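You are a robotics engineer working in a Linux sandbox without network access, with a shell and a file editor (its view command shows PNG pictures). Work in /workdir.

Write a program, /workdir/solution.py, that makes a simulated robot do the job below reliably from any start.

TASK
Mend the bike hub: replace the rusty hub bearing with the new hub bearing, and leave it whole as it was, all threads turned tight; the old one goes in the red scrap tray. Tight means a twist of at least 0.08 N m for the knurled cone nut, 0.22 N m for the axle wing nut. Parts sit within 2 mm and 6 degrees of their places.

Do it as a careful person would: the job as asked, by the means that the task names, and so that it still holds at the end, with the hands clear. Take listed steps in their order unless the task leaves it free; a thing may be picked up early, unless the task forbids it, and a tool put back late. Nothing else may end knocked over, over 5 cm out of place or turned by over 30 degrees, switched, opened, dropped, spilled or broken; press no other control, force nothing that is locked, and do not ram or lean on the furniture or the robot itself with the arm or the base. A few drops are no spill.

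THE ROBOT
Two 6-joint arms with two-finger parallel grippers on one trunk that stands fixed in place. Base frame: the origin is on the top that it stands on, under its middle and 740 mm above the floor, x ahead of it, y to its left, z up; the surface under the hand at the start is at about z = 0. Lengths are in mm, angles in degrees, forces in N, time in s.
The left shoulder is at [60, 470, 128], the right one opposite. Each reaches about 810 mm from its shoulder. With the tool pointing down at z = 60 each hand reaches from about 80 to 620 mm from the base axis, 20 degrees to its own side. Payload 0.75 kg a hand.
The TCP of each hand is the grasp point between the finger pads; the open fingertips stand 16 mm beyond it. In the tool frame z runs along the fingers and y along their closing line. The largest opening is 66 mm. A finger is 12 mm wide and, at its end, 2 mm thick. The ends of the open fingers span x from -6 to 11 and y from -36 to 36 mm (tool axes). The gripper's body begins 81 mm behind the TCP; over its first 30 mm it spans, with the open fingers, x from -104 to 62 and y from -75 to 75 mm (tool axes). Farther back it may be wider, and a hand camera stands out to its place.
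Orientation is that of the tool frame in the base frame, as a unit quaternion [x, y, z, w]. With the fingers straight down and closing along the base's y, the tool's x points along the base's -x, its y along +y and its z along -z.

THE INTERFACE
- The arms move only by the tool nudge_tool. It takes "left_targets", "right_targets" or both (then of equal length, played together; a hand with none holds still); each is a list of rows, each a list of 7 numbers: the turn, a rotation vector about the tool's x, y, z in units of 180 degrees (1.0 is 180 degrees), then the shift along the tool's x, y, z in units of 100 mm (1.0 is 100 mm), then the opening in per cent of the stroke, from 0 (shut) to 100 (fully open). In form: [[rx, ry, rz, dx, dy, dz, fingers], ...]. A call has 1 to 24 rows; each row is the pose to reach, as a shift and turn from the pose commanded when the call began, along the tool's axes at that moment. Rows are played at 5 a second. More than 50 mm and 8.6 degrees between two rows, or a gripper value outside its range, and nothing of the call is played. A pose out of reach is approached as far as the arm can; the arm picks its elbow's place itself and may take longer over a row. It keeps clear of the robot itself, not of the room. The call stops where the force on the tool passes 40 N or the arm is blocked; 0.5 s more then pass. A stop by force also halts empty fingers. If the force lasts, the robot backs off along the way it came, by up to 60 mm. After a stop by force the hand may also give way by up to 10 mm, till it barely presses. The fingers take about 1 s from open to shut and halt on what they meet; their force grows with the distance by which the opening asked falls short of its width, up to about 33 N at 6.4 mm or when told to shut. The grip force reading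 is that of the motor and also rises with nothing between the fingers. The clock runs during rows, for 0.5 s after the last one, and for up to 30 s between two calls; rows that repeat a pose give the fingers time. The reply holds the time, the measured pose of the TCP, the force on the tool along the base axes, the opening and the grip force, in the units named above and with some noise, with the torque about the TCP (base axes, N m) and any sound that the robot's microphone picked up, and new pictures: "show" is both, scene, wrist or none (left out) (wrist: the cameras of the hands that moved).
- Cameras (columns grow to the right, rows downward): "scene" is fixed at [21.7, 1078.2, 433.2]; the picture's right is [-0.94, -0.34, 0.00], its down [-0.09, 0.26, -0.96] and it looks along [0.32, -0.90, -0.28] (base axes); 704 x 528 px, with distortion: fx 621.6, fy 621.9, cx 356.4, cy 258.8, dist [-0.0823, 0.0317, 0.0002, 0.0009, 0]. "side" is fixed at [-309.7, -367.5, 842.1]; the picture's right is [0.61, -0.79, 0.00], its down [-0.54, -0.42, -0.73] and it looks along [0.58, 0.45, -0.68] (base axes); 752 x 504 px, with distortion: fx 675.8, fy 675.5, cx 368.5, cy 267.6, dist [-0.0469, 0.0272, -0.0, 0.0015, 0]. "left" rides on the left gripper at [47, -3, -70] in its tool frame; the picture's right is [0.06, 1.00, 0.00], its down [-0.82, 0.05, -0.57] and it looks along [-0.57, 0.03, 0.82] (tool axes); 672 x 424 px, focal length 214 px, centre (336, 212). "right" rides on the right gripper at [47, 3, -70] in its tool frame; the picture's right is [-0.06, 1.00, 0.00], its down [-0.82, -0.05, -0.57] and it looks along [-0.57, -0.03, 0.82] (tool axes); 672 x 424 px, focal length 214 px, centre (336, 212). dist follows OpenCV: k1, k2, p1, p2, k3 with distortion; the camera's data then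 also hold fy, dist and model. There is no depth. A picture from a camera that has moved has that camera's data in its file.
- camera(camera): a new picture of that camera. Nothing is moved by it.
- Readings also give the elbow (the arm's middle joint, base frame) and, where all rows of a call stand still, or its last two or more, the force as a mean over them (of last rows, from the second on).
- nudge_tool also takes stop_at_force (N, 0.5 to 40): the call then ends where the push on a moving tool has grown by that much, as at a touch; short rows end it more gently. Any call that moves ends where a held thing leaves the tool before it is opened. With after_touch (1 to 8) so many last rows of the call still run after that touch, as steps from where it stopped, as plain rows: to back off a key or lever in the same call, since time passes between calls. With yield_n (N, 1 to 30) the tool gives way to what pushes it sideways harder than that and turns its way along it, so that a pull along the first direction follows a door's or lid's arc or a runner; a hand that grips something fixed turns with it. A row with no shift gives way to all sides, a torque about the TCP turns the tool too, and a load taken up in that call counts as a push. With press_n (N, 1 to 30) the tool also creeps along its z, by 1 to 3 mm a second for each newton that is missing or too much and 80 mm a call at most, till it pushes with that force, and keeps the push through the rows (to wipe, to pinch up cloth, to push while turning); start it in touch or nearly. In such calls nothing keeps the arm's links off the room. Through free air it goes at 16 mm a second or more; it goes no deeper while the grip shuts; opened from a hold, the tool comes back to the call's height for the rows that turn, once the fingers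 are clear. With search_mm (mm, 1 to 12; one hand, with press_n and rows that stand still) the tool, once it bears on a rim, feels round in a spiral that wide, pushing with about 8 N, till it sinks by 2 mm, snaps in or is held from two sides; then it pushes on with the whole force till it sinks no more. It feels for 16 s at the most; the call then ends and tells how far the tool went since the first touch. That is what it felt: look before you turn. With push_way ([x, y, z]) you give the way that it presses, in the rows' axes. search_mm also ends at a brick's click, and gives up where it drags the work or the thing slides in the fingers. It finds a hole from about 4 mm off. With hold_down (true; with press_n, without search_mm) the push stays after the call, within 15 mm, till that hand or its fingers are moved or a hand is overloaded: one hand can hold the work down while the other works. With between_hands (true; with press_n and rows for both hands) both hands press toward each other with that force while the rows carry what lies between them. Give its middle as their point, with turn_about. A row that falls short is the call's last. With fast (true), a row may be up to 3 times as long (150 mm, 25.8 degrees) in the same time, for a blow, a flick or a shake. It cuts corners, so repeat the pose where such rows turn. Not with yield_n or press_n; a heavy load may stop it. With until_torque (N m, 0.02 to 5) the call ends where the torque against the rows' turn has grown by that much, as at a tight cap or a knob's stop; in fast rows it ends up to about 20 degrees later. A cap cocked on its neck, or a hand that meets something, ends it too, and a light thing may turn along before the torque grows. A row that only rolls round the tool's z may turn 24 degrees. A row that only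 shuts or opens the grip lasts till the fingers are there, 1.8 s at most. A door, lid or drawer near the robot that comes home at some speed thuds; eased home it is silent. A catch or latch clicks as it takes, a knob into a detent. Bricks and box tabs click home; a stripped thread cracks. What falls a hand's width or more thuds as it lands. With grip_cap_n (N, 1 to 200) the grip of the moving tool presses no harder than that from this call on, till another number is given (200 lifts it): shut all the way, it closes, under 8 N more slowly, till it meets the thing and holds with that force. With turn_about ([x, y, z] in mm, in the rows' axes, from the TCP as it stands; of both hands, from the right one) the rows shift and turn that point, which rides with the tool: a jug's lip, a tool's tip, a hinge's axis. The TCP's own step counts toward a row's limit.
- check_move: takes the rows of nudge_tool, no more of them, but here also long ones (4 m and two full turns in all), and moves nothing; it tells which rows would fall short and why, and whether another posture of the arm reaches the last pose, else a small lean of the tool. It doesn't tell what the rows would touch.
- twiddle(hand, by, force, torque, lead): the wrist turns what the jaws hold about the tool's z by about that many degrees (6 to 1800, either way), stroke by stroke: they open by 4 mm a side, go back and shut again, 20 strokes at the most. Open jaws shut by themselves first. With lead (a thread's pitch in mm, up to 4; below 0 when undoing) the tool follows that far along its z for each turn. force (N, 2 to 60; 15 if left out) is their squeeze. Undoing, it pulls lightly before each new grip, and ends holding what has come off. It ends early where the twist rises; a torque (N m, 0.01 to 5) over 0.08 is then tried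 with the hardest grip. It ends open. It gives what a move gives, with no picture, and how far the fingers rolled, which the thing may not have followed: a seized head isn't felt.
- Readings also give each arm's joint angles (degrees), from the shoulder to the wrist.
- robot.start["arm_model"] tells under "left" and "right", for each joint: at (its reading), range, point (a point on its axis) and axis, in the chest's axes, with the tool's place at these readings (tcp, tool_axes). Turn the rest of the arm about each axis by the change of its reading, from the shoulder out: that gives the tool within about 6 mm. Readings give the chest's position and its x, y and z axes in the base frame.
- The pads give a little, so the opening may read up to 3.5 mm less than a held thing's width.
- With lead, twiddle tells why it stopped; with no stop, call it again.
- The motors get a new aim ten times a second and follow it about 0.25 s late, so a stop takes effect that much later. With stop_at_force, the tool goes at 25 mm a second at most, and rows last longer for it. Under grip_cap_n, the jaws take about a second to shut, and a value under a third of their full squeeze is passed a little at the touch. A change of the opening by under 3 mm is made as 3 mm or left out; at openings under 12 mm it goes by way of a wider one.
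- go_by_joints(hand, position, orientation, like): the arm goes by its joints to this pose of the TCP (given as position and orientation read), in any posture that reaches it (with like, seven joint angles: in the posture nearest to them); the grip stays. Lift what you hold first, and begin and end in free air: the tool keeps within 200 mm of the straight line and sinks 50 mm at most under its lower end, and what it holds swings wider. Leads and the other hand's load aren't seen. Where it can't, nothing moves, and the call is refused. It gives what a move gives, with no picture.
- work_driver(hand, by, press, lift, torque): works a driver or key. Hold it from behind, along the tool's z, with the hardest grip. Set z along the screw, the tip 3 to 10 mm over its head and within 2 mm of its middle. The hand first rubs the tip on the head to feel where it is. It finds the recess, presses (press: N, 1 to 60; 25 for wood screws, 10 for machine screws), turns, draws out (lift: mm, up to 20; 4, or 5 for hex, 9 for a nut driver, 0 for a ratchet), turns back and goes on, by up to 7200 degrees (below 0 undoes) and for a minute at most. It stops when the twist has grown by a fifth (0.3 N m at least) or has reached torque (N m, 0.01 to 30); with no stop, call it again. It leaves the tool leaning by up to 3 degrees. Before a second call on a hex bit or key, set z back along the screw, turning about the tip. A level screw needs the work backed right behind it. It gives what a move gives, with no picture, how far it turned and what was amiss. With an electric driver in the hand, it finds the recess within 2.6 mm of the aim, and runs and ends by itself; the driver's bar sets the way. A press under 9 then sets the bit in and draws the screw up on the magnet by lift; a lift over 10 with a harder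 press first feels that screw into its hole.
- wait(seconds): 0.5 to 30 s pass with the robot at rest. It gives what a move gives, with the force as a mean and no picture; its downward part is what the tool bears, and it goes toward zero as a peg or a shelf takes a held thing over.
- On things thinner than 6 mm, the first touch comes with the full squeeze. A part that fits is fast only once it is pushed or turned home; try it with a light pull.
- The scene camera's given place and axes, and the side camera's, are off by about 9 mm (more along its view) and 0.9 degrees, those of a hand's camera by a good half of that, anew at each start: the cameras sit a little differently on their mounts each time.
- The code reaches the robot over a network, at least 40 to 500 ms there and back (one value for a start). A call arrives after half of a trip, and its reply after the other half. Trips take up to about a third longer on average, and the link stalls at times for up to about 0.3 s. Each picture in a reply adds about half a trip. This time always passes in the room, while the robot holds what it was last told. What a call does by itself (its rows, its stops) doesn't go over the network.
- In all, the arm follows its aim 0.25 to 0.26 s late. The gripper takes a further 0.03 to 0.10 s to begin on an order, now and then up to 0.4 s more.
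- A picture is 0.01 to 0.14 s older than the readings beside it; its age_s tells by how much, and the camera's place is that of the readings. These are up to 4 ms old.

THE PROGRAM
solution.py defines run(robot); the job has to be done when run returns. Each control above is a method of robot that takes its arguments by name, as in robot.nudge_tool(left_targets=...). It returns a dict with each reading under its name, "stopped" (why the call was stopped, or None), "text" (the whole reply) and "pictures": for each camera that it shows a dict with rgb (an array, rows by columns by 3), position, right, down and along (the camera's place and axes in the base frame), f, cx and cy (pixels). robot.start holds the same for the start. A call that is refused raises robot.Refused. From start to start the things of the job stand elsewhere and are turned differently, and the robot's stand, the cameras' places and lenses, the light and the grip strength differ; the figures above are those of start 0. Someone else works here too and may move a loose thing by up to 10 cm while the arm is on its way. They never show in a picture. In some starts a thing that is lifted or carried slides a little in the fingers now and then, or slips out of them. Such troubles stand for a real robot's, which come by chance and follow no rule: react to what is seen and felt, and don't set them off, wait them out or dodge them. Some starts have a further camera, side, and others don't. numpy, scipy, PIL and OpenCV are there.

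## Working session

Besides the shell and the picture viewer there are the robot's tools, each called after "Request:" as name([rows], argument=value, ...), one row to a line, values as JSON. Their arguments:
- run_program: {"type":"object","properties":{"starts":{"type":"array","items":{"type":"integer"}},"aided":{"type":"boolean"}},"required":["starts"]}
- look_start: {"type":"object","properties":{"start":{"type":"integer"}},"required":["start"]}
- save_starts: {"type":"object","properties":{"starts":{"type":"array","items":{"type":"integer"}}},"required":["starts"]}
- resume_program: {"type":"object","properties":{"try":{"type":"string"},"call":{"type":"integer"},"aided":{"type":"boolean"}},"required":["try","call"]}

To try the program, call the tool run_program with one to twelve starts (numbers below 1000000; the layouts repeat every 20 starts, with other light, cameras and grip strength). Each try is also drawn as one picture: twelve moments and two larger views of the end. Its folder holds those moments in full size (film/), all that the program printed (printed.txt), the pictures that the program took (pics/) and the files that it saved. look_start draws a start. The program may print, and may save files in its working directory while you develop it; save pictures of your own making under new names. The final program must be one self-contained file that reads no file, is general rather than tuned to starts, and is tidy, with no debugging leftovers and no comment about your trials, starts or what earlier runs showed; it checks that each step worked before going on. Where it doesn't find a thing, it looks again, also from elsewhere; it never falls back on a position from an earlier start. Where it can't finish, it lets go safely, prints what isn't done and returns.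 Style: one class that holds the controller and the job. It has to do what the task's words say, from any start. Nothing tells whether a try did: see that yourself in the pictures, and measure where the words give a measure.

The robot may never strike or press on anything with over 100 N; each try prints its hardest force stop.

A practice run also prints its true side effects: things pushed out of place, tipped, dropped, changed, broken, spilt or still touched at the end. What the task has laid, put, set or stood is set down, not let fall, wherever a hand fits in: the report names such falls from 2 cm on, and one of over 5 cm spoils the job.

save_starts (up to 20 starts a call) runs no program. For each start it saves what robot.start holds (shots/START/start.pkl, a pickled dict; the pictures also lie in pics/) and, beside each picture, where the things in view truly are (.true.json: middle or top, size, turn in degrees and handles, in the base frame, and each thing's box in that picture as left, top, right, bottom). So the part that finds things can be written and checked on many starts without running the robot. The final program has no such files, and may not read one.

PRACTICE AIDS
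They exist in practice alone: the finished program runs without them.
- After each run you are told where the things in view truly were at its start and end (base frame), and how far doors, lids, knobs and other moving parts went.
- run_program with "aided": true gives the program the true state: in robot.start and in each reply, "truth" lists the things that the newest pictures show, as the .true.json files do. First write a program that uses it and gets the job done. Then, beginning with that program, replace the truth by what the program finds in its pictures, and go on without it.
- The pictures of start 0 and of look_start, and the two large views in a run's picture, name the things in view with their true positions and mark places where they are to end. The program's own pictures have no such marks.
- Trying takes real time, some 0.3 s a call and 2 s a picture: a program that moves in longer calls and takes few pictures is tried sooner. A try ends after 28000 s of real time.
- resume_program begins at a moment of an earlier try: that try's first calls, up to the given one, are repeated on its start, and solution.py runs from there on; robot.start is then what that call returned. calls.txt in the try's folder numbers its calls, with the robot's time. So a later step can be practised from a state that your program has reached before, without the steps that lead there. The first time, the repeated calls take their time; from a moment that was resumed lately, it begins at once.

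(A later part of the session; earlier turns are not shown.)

View /workdir/tmp/a.png

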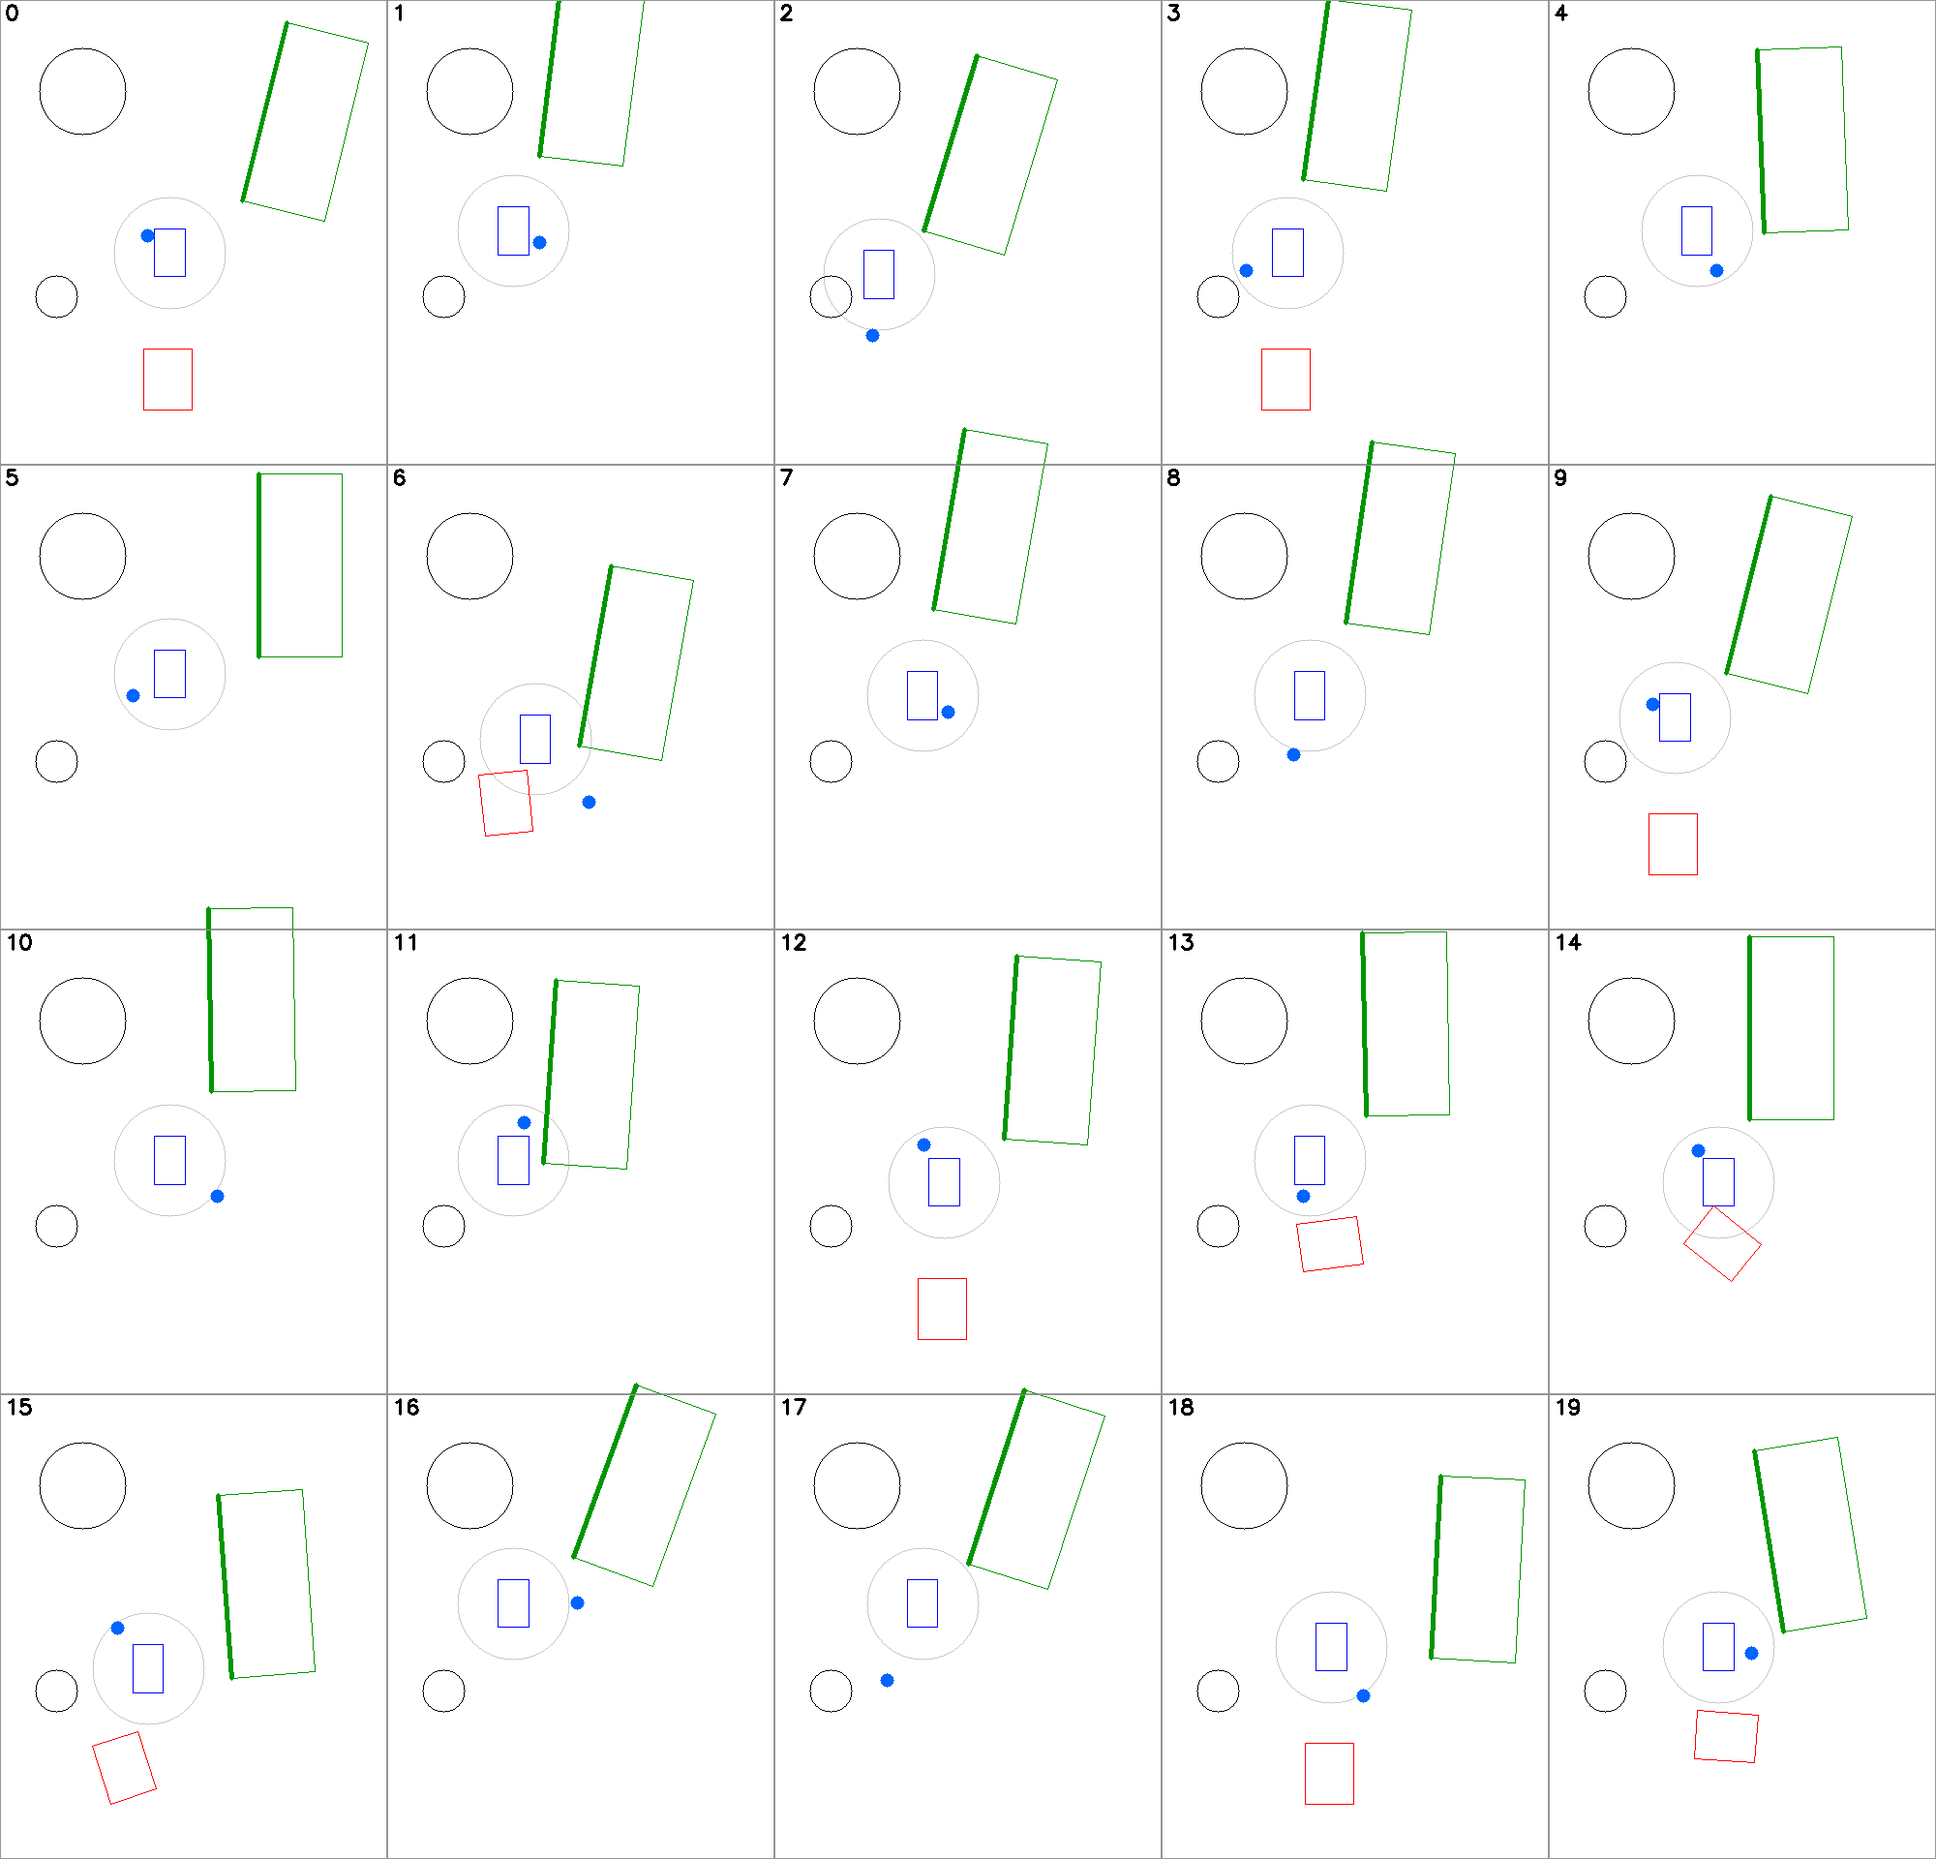

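```bash
cd /workdir; ls; wc -l dev/*.py; cat dev/core.py
```

```text
dev
pics
resume.txt
runs
shots
show.py
solution.py
start0
tmp
tools.py
   73 dev/arm.py
   21 dev/ba.py
   63 dev/ba2.py
  250 dev/core.py
  293 dev/ctl.py
   65 dev/exp.py
   40 dev/harness.py
   12 dev/model0.py
   14 dev/shapes.py
  104 dev/vis.py
  935 total
import cv2
import numpy as np
from scipy.spatial.transform import Rotation

# ---------------------------------------------------------------- rigid motions

UP = np.array([0.0, 0.0, 1.0])
FINGERS_DOWN = np.diag([-1.0, 1.0, -1.0])


def rot(vector):
    return cv2.Rodrigues(np.asarray(vector, float))[0]


def rotvec(matrix):
    return Rotation.from_matrix(matrix[:3, :3]).as_rotvec()


def pose(place=(0, 0, 0), turn=None):
    frame = np.eye(4)
    frame[:3, 3] = place
    if turn is not None:
        frame[:3, :3] = turn
    return frame


def inverse(frame):
    return pose(-frame[:3, :3].T @ frame[:3, 3], frame[:3, :3].T)


def apply(frame, points):
    return np.asarray(points, float) @ frame[:3, :3].T + frame[:3, 3]


def nudge(step):
    """A small motion: a shift in mm and a turn in degrees."""
    return pose(step[:3], rot(np.radians(step[3:6])))


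def step_of(frame):
    return np.r_[frame[:3, 3], np.degrees(rotvec(frame))]


def spin(degrees):
    return rot(UP * np.radians(degrees))


def hand_turn(heading, tilt=0.0):
    """Fingers down, then swung by `tilt` toward `heading`; the camera looks along `heading`."""
    return spin(heading) @ rot([0, -np.radians(tilt), 0]) @ FINGERS_DOWN


def heading_of(frame):
    return np.degrees(np.arctan2(-frame[0, 1], frame[1, 1]))


def wrap(angle, period=360.0):
    return (angle + period / 2) % period - period / 2


def unit(vectors):
    return vectors / (np.linalg.norm(vectors, axis=-1, keepdims=True) + 1e-12)


# ---------------------------------------------------------------- shapes

def ring(radius, count=48, centre=(0, 0)):
    angle = np.arange(count) * 2 * np.pi / count
    return np.c_[np.cos(angle), np.sin(angle)] * radius + centre


def oblong(half_x, half_y, centre=(0, 0)):
    return np.array([[1, 1], [-1, 1], [-1, -1], [1, -1]]) * [half_x, half_y] + np.array(centre, float)


def toothed(count, root, tip, root_share, tip_share):
    share = np.tile([-root_share, -tip_share, tip_share, root_share], count)
    angle = (np.repeat(np.arange(count), 4) + share) * 2 * np.pi / count
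    return np.c_[np.cos(angle), np.sin(angle)] * np.tile([root, tip, tip, root], count)[:, None]


def along_outline(outline, pieces, phase):
    side = np.roll(outline, -1, 0) - outline
    share = (np.arange(pieces) + phase) / pieces
    return (outline[:, None] + side[:, None] * share[:, None]).reshape(-1, outline.shape[1]), np.repeat(side, pieces, 0)


def solid(outline, low, high, edges="", pieces=1, taper=1.0, bore=0.0):
    """An upright prism or cone. `edges` names those that show: t top, f far top, b near bottom,
    s sides, h bore."""
    centre = outline.mean(0)
    dense = along_outline(outline, max(1, 256 // len(outline)), 0)[0] - centre
    order = np.argsort(np.arctan2(dense[:, 1], dense[:, 0]))
    return dict(outline=outline, low=low, high=high, edges=edges, pieces=pieces, taper=taper, bore=bore,
                centre=centre, angle=np.arctan2(dense[order, 1], dense[order, 0]), reach=np.hypot(*dense[order].T))


def wire(corners, pieces):
    """Edges without a body, through points in space."""
    points, sides = along_outline(np.array(corners, float), pieces, 0.5)
    return dict(points=points, sides=sides)


def solid_edges(body, eye):
    """Points on the edges of a solid, their directions and whether they face the eye."""
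    if "points" in body:
        return [(body["points"], body["sides"], np.ones(len(body["points"]), bool))]
    found = []
    centre, low, high = body["centre"], body["low"], body["high"]
    radius = body["reach"].max()
    slope = radius * (body["taper"] - 1) / (high - low)
    for kind in body["edges"]:
        if kind == "s":
            away = eye[:2] - centre
            half = np.arccos(np.clip((radius + slope * (eye[2] - low)) / (np.hypot(*away) + 1e-9), -1, 1))
            height = low + (high - low) * (np.arange(body["pieces"] * 4) + 0.5) / (body["pieces"] * 4)
            for angle in np.arctan2(away[1], away[0]) + np.array([half, -half]):
                out = np.array([np.cos(angle), np.sin(angle)])
                points = np.c_[centre + (radius + slope * (height - low))[:, None] * out, height]
                found.append((points, np.tile(np.r_[out * slope, 1], (len(height), 1)), np.full(len(height), half > 0.2)))
            continue
        height = low if kind == "b" else high
        outline = centre + (body["outline"] - centre) * (1 if kind == "b" else body["taper"])
        if kind == "h":
            outline = ring(body["bore"], 32)
        points, sides = along_outline(outline, body["pieces"] if len(outline) not in (32, 48) else 1, 0.5)
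        facing = ((eye[:2] - points) * unit(sides[:, ::-1] * [1, -1])).sum(1) > slope * (eye[2] - height)
        shown = {"b": facing, "f": ~facing}.get(kind, np.ones(len(points), bool))
        found.append((np.c_[points, np.full(len(points), height)], np.c_[sides, np.zeros(len(points))], shown))
    return found


def hidden(shape, points, eye, grow=-0.35):
    """Which points the shape hides from the eye; all in the shape's frame."""
    blocked = np.zeros(len(points), bool)
    for body in (body for body in shape if "low" in body):
        low, high = body["low"], body["high"]
        height = np.linspace(low + 0.05, high - 0.05, int((high - low) / 2) + 2)
        share = (height - points[:, 2:]) / (eye[2] - points[:, 2:] + 1e-9)
        cut = points[:, None, :2] + share[..., None] * (eye[:2] - points[:, None, :2]) - body["centre"]
        radius = np.hypot(cut[..., 0], cut[..., 1])
        reach = np.interp(np.arctan2(cut[..., 1], cut[..., 0]), body["angle"], body["reach"])
        reach = reach * (1 + (body["taper"] - 1) * (height - low) / (high - low))
        walled = (radius > body["bore"] - grow) | (body["bore"] == 0)
        blocked |= ((share > 0) & (share < 1) & (radius < reach + grow) & walled).any(1)
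    return blocked


def shape_edges(shape, eye):
    found = [edge for body in shape for edge in solid_edges(body, eye)]
    points, sides, shown = (np.concatenate(column) for column in zip(*found))
    return points, unit(sides), shown & ~hidden(shape, points, eye)


def finger_edges(gap):
    """The straight outlines of both fingertips in the tool frame."""
    lines = [((8.0, 1.34, 16), (13.5, 13.95, -12), 20), ((7.5, 0, 16), (-1.9, -0.1, 16), 10),
             ((-1.9, -0.1, 16), (-14.9, 3.5, -20), 20)]
    points, sides = [], []
    for side in (-1, 1):
        for start, end, count in lines:
            way = np.subtract(end, start)
            points.append((start + way * np.linspace(0.12, 0.88, count)[:, None] + [0, gap / 2, 0]) * [1, side, 1])
            sides.append(np.tile(way * [1, side, 1], (count, 1)))
    return np.vstack(points), unit(np.vstack(sides))


# ---------------------------------------------------------------- pictures

def project(view, points):
    """Pixels of points given in the camera's frame."""
    return points[..., :2] / np.maximum(points[..., 2:], 1e-3) * view["f"] + view["centre"]


def stress_hue(colours):
    """Relative colours with hue stressed over brightness, so that shadows count little."""
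    grey = colours.mean(-1, keepdims=True)
    return (colours - grey) * 2.0 + grey * 0.6


def edge_colours(rgb):
    return cv2.GaussianBlur(rgb.astype(np.float32) + 12, (0, 0), 0.6)


def edge_profiles(view, pixels, normals, span, step=0.5):
    """The strength of colour change across each point, for offsets along its normal."""
    offsets = np.arange(-span - step, span + step * 1.5, step)
    colours = 0
    for aside in (-0.8, 0, 0.8):
        at = pixels[:, None] + normals[:, None] * offsets[:, None] + aside * normals[:, None, ::-1] * [-1, 1]
        at = at.astype(np.float32)
        colours += cv2.remap(view["edges"], at[..., 0], at[..., 1], cv2.INTER_CUBIC, borderMode=cv2.BORDER_REPLICATE) / 3
    colours = stress_hue(colours / colours.mean(1, keepdims=True))
    return offsets[1:-1], np.linalg.norm(colours[:, 2:] - colours[:, :-2], axis=2) / (2 * step)


def edge_pixels(view, frame, points, sides):
    pixels = project(view, apply(frame, points))
    return pixels, unit((project(view, apply(frame, points + sides * 0.1)) - pixels)[:, ::-1] * [1, -1])


def fit_edges(view, outline, placed, cover, spans):
    """Moves a model onto the edges in a picture.

    `placed(x)` is the model's frame in the camera's for parameters x of prior covariance `cover`;
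    `outline(frame)` gives its visible edge points and their directions.
    Returns x, the information gained on x, the share of points that lie on an edge, and their number.
    """
    size = len(cover)
    x, prior, gained = np.zeros(size), np.linalg.inv(cover), np.zeros((size, size))
    for span in spans:
        points, sides = outline(placed(x))
        if len(points) < 12:
            return x, gained * 0, 0.0, 0
        pixels, normals = edge_pixels(view, placed(x), points, sides)
        slopes = np.stack([((project(view, apply(placed(x + d), points)) - pixels) * normals).sum(1) * 1e3
                           for d in np.eye(size) * 1e-3], 1)
        offsets, strength = edge_profiles(view, pixels, normals, span)
        appeal = (strength ** 3 / (strength ** 2 + 0.15 ** 2) / (strength.max(1, keepdims=True) + 1e-6)) ** 2
        move = np.zeros(size)
        for width in np.geomspace(span * 0.6, max(span * 0.2, 0.6), 8):
            weight = appeal * np.exp(-0.5 * ((offsets - (slopes @ move)[:, None]) / width) ** 2)
            total = weight.sum(1) + 1e-9
            trust = total / (total + 0.5) / (width * 1.5) ** 2
            gained = slopes.T @ (slopes * trust[:, None])
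            move = np.linalg.solve(gained + prior, slopes.T @ (trust * (weight @ offsets) / total) - prior @ x)
        x = x + move
    points, sides = outline(placed(x))
    if len(points) < 12:
        return x, gained * 0, 0.0, 0
    pixels, normals = edge_pixels(view, placed(x), points, sides)
    offsets, strength = edge_profiles(view, pixels, normals, 2.0)
    matched = (np.abs(offsets[strength.argmax(1)]) <= 1) & (strength.max(1) > 0.05)
    view["drawn"].append((pixels, matched))
    return x, gained, matched.mean(), len(points)


def best_shift(view, frame, points, sides, shifts):
    """Of the shifts of the model in the camera's frame, the one that puts it best on the edges."""
    normals = edge_pixels(view, frame, points, sides)[1]
    at = project(view, apply(frame, points) + shifts[:, None]).astype(np.float32)
    soft = cv2.GaussianBlur(stress_hue(np.log(view["edges"])), (0, 0), 1.0)
    across = sum(cv2.remap(cv2.Sobel(soft, -1, 1 - k, k) / 8, at[..., 0], at[..., 1], cv2.INTER_LINEAR) * normals[:, k, None]
                 for k in (0, 1))
    score = np.minimum(np.linalg.norm(across, axis=2), 0.15).mean(1)
    return shifts[score.argmax()]


def lattice(*ranges):
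    return np.stack(np.meshgrid(*ranges), -1).reshape(-1, len(ranges))
```

```bash
cd /workdir; cat dev/shapes.py; cat dev/ctl.py
```

```text
from core import *
STAND = [solid(oblong(35, 54.8), 0, 8, "fb", 20), solid(oblong(19.8, 27.3), 8, 33.3)]
STAND += [solid(ring(6.3, 6, (x, y)), 8, 12.8, "t", 2) for x in (-23, 23) for y in (-43, 43)]
STAND += [solid(ring(8.8), 33.3, 55), solid(ring(4.7), 55, 128, "s", 4), solid(ring(5), 128, 138), solid(ring(3.7), 138, 163.5, "s", 3),
          solid(ring(3.7), 163.5, 165, "f", taper=0.8)]
SHAPES = dict(
 shell=[solid(ring(19),0,5), solid(ring(28.2), 5, 8.1, "t"), solid(ring(14), 8.1, 49.6), solid(ring(28.2), 49.6, 52.65, "t"), solid(ring(19),52.65,60),solid(ring(14.15),60,72,"th",bore=5.4)],
 sprocket=[solid(toothed(16, 29.06, 34.45, .34, .05), 0, 3.5, "fb", 2, bore=17.13), solid(ring(21.8), 3.5, 12, "th", bore=17.13)],
 cone=[solid(ring(19.72), 0, 2.2, "fb"), solid(ring(14.85), 2.2, 15, "th", bore=5.14)],
 spacer=[solid(ring(10.75), 0, 12, "bsf",bore=4.5)],
 wing=[solid(ring(8.63), 0, 10.3, "th", taper=0.915, bore=4.15)]+[body for k in (-1,1) for body in (
   wire([(k*7.4,2.2,10.3),(k*17.85,2.2,19),(k*17.85,-2.2,19),(k*7.4,-2.2,10.3)],5), solid(oblong(2.5,2.2,(k*10.5,0)),3,10.8), solid(oblong(5,2.2,(k*18,0)),8,15))],
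 old=[solid(ring(14.3),0,9,'bsfh',bore=5.2)], new=[solid(ring(14.3),0,8.9,bore=5),solid(ring(11.95),8.9,9,'th',bore=8.23)])
SEAT=dict(old=55,new=55,shell=57,sprocket=117,cone=129,spacer=144,wing=156)
from core import *
from shapes import *
JOINTS = [0, 1, 3, 4, 5, 6]
OFFSET, SAG, MOUNT, BASE, HUB, LOCAL = slice(0, 6), slice(6, 12), slice(12, 18), slice(18, 24), slice(24, 27), slice(27, 33)
LOCAL_SPREAD = np.array([0.8, 0.8, 0.8, 0.15, 0.15, 0.15])
SPREAD = np.r_[[1.5] * 6, 0.01, 0.3, 0.4, 1, 1, 0.01, 7, 7, 7, 0.6, 0.6, 0.6, 0.1, 0.1, 4, 0.3, 0.3, 0.01, 20, 20, 3, LOCAL_SPREAD]
SLACK = np.array([0.15, 0.65, 0.35, 0.18, 0.25, 0.15])

class Ctl:
    def __init__(self, robot):
        self.robot = robot
        self.reply = robot.start
        model = robot.start["arm_model"]["left"]
        chest = np.array(robot.start["chest position"])
        self.home = np.array(model["at"])[JOINTS]
        self.limits = np.array(model["range"])[JOINTS]
        self.pivots = np.array(model["point"])[JOINTS] + chest
        self.axes = unit(np.array(model["axis"])[JOINTS])
        self.home_tool = pose(model["tcp"] + chest, Rotation.from_matrix(np.transpose(model["tool_axes"])).as_matrix())
        picture = robot.start["pictures"]["left"]
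        axes = Rotation.from_matrix(np.transpose([picture[key] for key in ("right", "down", "along")])).as_matrix()
        self.mount = inverse(self.read_pose()) @ pose(picture["position"], axes)
        self.state, self.cover = np.zeros(len(SPREAD)), np.diag(SPREAD ** 2)
        self.joints = self.read_joints()
        self.filtered_at = self.joints
        self.order = self.joints.copy()
        self.slack = SLACK.copy()
        self.aim = self.joints.copy()
        self.bias = np.zeros(6)
        self.opening = 66.0
        self.things = {}
        self.stack = []
        self.held = None

    # arm model
    def chain(self, joints):
        turn, shift, pivots, axes = np.eye(3), np.zeros(3), [], []
        for pivot, axis, angle in zip(self.pivots, self.axes, np.radians(joints - self.home)):
            pivots.append(turn @ pivot + shift)
            axes.append(turn @ axis)
            local = rot(axes[-1] * angle)
            turn, shift = local @ turn, local @ (shift - pivots[-1]) + pivots[-1]
        return pose(shift, turn) @ self.home_tool, np.array(pivots), np.array(axes)

    def jacobian(self, joints):
        tool, pivots, axes = self.chain(joints)
        return np.vstack([np.radians(np.cross(axes, tool[:3, 3] - pivots).T), axes.T])

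    def weight_torques(self, joints):
        tool, pivots, axes = self.chain(joints)
        centres = np.array([(pivots[1] + pivots[2]) / 2, (pivots[2] + pivots[4]) / 2, apply(tool, (-8, 0, -120))])
        weights = np.array([0.8, 0.7, 0.9]) * 9.81e-3 * (np.arange(6)[:, None] <= [1, 2, 5])
        levers = np.cross(centres - pivots[:, None], -UP)
        return ((levers * axes[:, None]).sum(2) * weights).sum(1)

    def tool_at(self, joints, state=None):
        state = self.state if state is None else state
        tool = nudge(state[BASE]) @ self.chain(joints + state[OFFSET] + state[SAG] * self.weight_torques(joints))[0]
        return pose(tool[:3, 3] + state[LOCAL][:3], rot(np.radians(state[LOCAL][3:])) @ tool[:3, :3])

    def camera_at(self, joints, state=None):
        state = self.state if state is None else state
        return self.tool_at(joints, state) @ self.mount @ nudge(state[MOUNT])

    def hub_frame(self, state=None):
        x, y, turn = (self.state if state is None else state)[HUB]
        return pose((x, y, 0), spin(turn))

    def solve(self, target, joints):
        joints = np.array(joints, float)
        for _ in range(30):
            tool = self.tool_at(joints)
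            miss = np.r_[target[:3, 3] - tool[:3, 3], np.degrees(rotvec(target[:3, :3] @ tool[:3, :3].T))]
            if np.abs(miss).max() < 0.02:
                inside = (joints > self.limits[:, 0] + 3).all() and (joints < self.limits[:, 1] - 3).all()
                return joints if inside and joints[4] > 12 and joints[2] > 10 else None
            change = np.linalg.lstsq(self.jacobian(joints), miss, rcond=None)[0]
            joints += change * min(1, 20 / np.abs(change).max())
        return None

    # readings
    def read_pose(self):
        return pose(self.reply["left_position"], Rotation.from_quat(self.reply["left_orientation"]).as_matrix())

    def read_joints(self):
        joints = np.array(self.reply["left_joint angles"])[JOINTS]
        slopes = self.jacobian(joints)[:3]
        miss = self.reply["left_position"] - self.chain(joints)[0][:3, 3]
        return joints + slopes.T @ np.linalg.solve(slopes @ slopes.T + 6 * np.eye(3), miss)

    @property
    def tool(self):
        return self.tool_at(self.joints)

    @property
    def gap(self):
        return self.reply["left_finger_gap"]

    def take(self, reply):
        self.reply = reply
        self.joints = self.read_joints()
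        return reply

    # motion
    def play(self, orders, opening=None, free=True, **options):
        """Plays joint orders as rows. In free air, learns each joint's dead band from where it comes to rest."""
        self.opening = self.opening if opening is None else opening
        rows, before = [], self.joints
        for order in orders:
            step = step_of(inverse(self.chain(self.order)[0]) @ self.chain(order)[0])
            rows.append([*(step[3:] / 180), *(step[:3] / 100), self.opening / 66 * 100])
        self.take(self.robot.nudge_tool(left_targets=rows, **options))
        self.order = orders[-1]
        if self.reply["stopped"] or "short" in self.reply["text"]:
            self.resync()
        elif free:
            expected, way = before, np.zeros(6)
            for order in orders:
                dragged = np.clip(expected, order - self.bias - self.slack, order - self.bias + self.slack)
                expected, way = dragged, np.where(np.abs(dragged - expected) > 0.01, np.sign(dragged - expected), way)
            lag = np.clip(expected - self.joints, -0.7, 0.7)
            self.bias = np.clip(self.bias + 0.9 * lag, -2, 2)
            self.slack = np.clip(self.slack + 0.06 * lag * way, SLACK / 2, SLACK * 2)
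        return not self.reply["stopped"]

    def resync(self):
        self.order, self.aim, self.bias = self.joints.copy(), self.joints.copy(), np.zeros(6)

    def plan(self, target, start, pace=30.0, turn_pace=7.0):
        first = self.tool_at(start)
        way, turn = target[:3, 3] - first[:3, 3], rotvec(target[:3, :3] @ first[:3, :3].T)
        count = int(max(np.linalg.norm(way) / pace, np.degrees(np.linalg.norm(turn)) / turn_pace)) + 1
        path = [start]
        for share in np.arange(1, count + 1) / count:
            path.append(self.solve(pose(first[:3, 3] + way * share, rot(turn * share) @ first[:3, :3]), path[-1]))
            if path[-1] is None:
                return None
        return path[1:]

    def follow(self, path, **options):
        for first in range(0, len(path), 22):
            piece = path[first:first + 22]
            ways = np.clip(np.diff([self.aim] + piece, axis=0) / 0.03, -1, 1)
            self.aim = piece[-1]
            orders = [joints + self.bias + self.slack * way for joints, way in zip(piece, ways)]
            if not self.play(orders + orders[-1:], **options):
                return False
        return True

    def go(self, target, pace=30.0, **options):
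        path = self.plan(target, self.aim, pace)
        if path is None:
            raise RuntimeError("out of reach")
        return self.follow(path, **options)

    def settle(self, target, within=0.5, height=1.0, tries=12, log=False):
        """Creeps onto a pose in single steps, each time with the fewest joints that will do."""
        scale = np.array([within, within, height, 0.7, 0.7, 1.0])
        for _ in range(tries):
            miss = np.r_[target[:3, 3] - self.tool[:3, 3], np.degrees(rotvec(target[:3, :3] @ self.tool[:3, :3].T))] / scale
            if log: print('   miss',miss*scale,'bias',self.bias,'slack',self.slack)
            if max(np.hypot(*miss[:2]), *np.abs(miss[2:])) < 1:
                self.aim = self.joints.copy()
                return True
            slopes, choices = self.jacobian(self.joints) / scale[:, None], []
            for chosen in lattice(*[(0, 1)] * 6)[1:]:
                change = np.linalg.lstsq(slopes * chosen, miss, rcond=None)[0] * chosen
                reverses = change * (self.order - self.bias - self.joints) < np.abs(change) * self.slack / 2
                doubt = slopes * chosen * np.where(reverses, 0.05 + 0.2 * self.slack, 0.05)
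                choices.append((((slopes @ change - miss) ** 2).sum() + (doubt ** 2).sum(), change))
            change = min(choices, key=lambda choice: choice[0])[1]
            eased = self.joints + self.bias + np.clip(self.order - self.bias - self.joints, -0.7 * self.slack, 0.7 * self.slack)
            self.play([np.where(change != 0, self.joints + change + self.bias + self.slack * np.sign(change), eased)])
        self.aim = self.joints.copy()
        return False

    def fingers(self, opening, **options):
        return self.play([self.order], opening, False, **options)

    def roll(self, angle, rise=0.0, **options):
        count = int(np.ceil(abs(angle) / 22.5))
        change = np.linalg.solve(self.jacobian(self.joints), [0, 0, rise, 0, 0, 0]) + [0, 0, 0, 0, 0, angle]
        self.aim = self.aim + change
        return self.play([self.order + change * (k + 1) / count for k in range(count)], free=False, **options)

    # vision
    def look(self):
        self.play([self.order], free=False, show="wrist")
        picture = self.reply["pictures"]["left"]
        view = dict(rgb=picture["rgb"], edges=edge_colours(picture["rgb"]), f=picture["f"], drawn=[],
                    centre=np.array([picture["cx"], picture["cy"]]) - 0.5, joints=self.joints, gap=self.gap)
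        kept = np.exp(-np.abs((self.joints - self.filtered_at) / [20, 20, 20, 20, 20, 90]).sum())
        fade = np.ones(len(SPREAD))
        fade[LOCAL] = kept
        self.state, self.cover = self.state * fade, self.cover * np.outer(fade, fade)
        self.cover[LOCAL, LOCAL] += np.diag(LOCAL_SPREAD ** 2) * (1.05 - kept ** 2)
        self.filtered_at = self.joints
        return view

    def finger_mask(self, view):
        mask = np.zeros(view["rgb"].shape[:2], np.uint8)
        corners = np.array([(8, 1.3, 16), (7.5, 0, 16), (-1.9, 0, 16), (-27, 7, -55), (-27, 40, -55), (19, 27, -40), (17, 5, -40)])
        for side in (-1, 1):
            points = apply(inverse(self.mount @ nudge(self.state[MOUNT])), (corners + [0, view["gap"] / 2, 0]) * [1, side, 1])
            cv2.fillConvexPoly(mask, cv2.convexHull(np.clip(project(view, points), -5e3, 5e3).astype(np.int32)), 1)
        mask[[0, -1]] = mask[:, [0, -1]] = 1
        return cv2.dilate(mask, np.ones((7, 7), np.uint8)) > 0

    def visible(self, view, shape, frame, screens=()):
        """Edge points of a shape at `frame` (camera's frame) that neither the fingers nor the screens hide."""
        points, sides, shown = shape_edges(shape, inverse(frame)[:3, 3])
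        seen = apply(frame, points)
        for screen, screen_frame in screens:
            back = inverse(screen_frame)
            shown &= ~hidden(screen, apply(back, seen), back[:3, 3], 1.0)
        if "mask" not in view:
            view["mask"] = self.finger_mask(view)
        column, row = np.clip(project(view, seen), 0, np.array(view["mask"].shape[::-1]) - 1).astype(int).T
        shown &= ~view["mask"][row, column] & (seen[:, 2] > 10)
        return points[shown], sides[shown]

    def update(self, view, outline, placed, spans, least=0.55):
        """Refines the calibration from a model whose place in the camera's frame is placed(state)."""
        frame = placed(self.state)
        slopes = np.stack([step_of(inverse(frame) @ placed(self.state + d)) * 1e3 for d in np.eye(len(SPREAD)) * 1e-3], 1)
        cover = slopes @ self.cover @ slopes.T
        x, gained, share, count = fit_edges(view, outline, lambda step: frame @ nudge(step), cover, spans)
        self.debug = (x, share, count)
        if share < least:
            return False
        gain = self.cover @ slopes.T @ np.linalg.inv(cover)
        self.state = self.state + gain @ x
        self.cover = self.cover - gain @ (cover - np.linalg.inv(gained + np.linalg.inv(cover))) @ gain.T
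        return True

    def see_fingers(self, view, search=False):
        points, sides = finger_edges(view["gap"])
        if search:
            shifts = lattice(*[np.arange(-16, 16.1, 1)] * 2, np.arange(-18, 18.1, 1.5))
            self.state[MOUNT][:3] = -best_shift(view, inverse(self.mount), points, sides, shifts)
        return self.update(view, lambda frame: (points, sides), lambda state: inverse(self.mount @ nudge(state[MOUNT])), (5, 3, 2))

    def hub_shape(self):
        shape = list(STAND)
        for name in self.stack:
            turn = spin(self.things[name].get("turn", 0))
            for body in SHAPES[name]:
                if "points" in body:
                    shape.append(dict(points=body["points"] @ turn.T + UP * SEAT[name], sides=body["sides"] @ turn.T))
                else:
                    shape.append(solid(body["outline"] @ turn[:2, :2].T, body["low"] + SEAT[name], body["high"] + SEAT[name],
                                   body["edges"] if name not in ("old", "new") or name == self.stack[-1] else "", body["pieces"], body["taper"], body["bore"]))
        return shape

    def fit_part(self, view, name, frame, spread, search=0, screens=()):
        """Fits a part whose frame in the camera's is about `frame`."""
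        def outline(frame):
            return self.visible(view, SHAPES[name], frame, screens)
        if search:
            shifts = lattice(*[np.arange(-search, search + .1, .7)] * 2, [0.0]) @ frame[:3, :3].T
            frame = pose(frame[:3, 3] + best_shift(view, frame, *outline(frame), shifts), frame[:3, :3])
        x, _, share, count = fit_edges(view, outline, lambda step: frame @ nudge(step), np.diag(np.square(spread, dtype=float)), (4, 3, 2))
        self.debug = (x, share, count)
        return frame @ nudge(x), share

    def see_loose(self, view, name, search=0):
        thing, camera = self.things[name], self.camera_at(view["joints"])
        frame, share = self.fit_part(view, name, inverse(camera) @ pose(thing["place"], spin(thing.get("turn", 0))), (2, 2, .5, .2, .2, 5 if name in ("wing", "sprocket") else .01), search)
        frame = camera @ frame
        thing["place"], thing["turn"] = frame[:3, 3], np.degrees(np.arctan2(frame[1, 0], frame[0, 0]))
        return share

    def see_held(self, view, spread=(1, 1, .7, 1.5, 1.5, 3)):
        camera = self.mount @ nudge(self.state[MOUNT])
        spread = np.array(spread, float)
        if self.held not in ("wing", "sprocket"):
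            spread[5] = .01
        frame, share = self.fit_part(view, self.held, inverse(camera) @ self.grasp, spread)
        self.grasp = camera @ frame
        return share

    def see_hub(self, view, spans=(5, 3, 2), search=0):
        shape = self.hub_shape()
        screens = [(SHAPES[self.held], inverse(self.mount @ nudge(self.state[MOUNT])) @ self.grasp)] if self.held else []
        def placed(state):
            return inverse(self.camera_at(view["joints"], state)) @ self.hub_frame(state)
        def outline(frame):
            return self.visible(view, shape, frame, screens)
        if search:
            frame = placed(self.state)
            shifts = np.c_[lattice(*[np.arange(-search, search + .1, 1)] * 2), np.zeros((2 * search + 1) ** 2)]
            self.state[HUB][:2] += (self.hub_frame()[:3, :3] @ frame[:3, :3].T @ best_shift(view, frame, *outline(frame), shifts @ frame[:3, :3].T))[:2]
        return self.update(view, outline, placed, spans)
```

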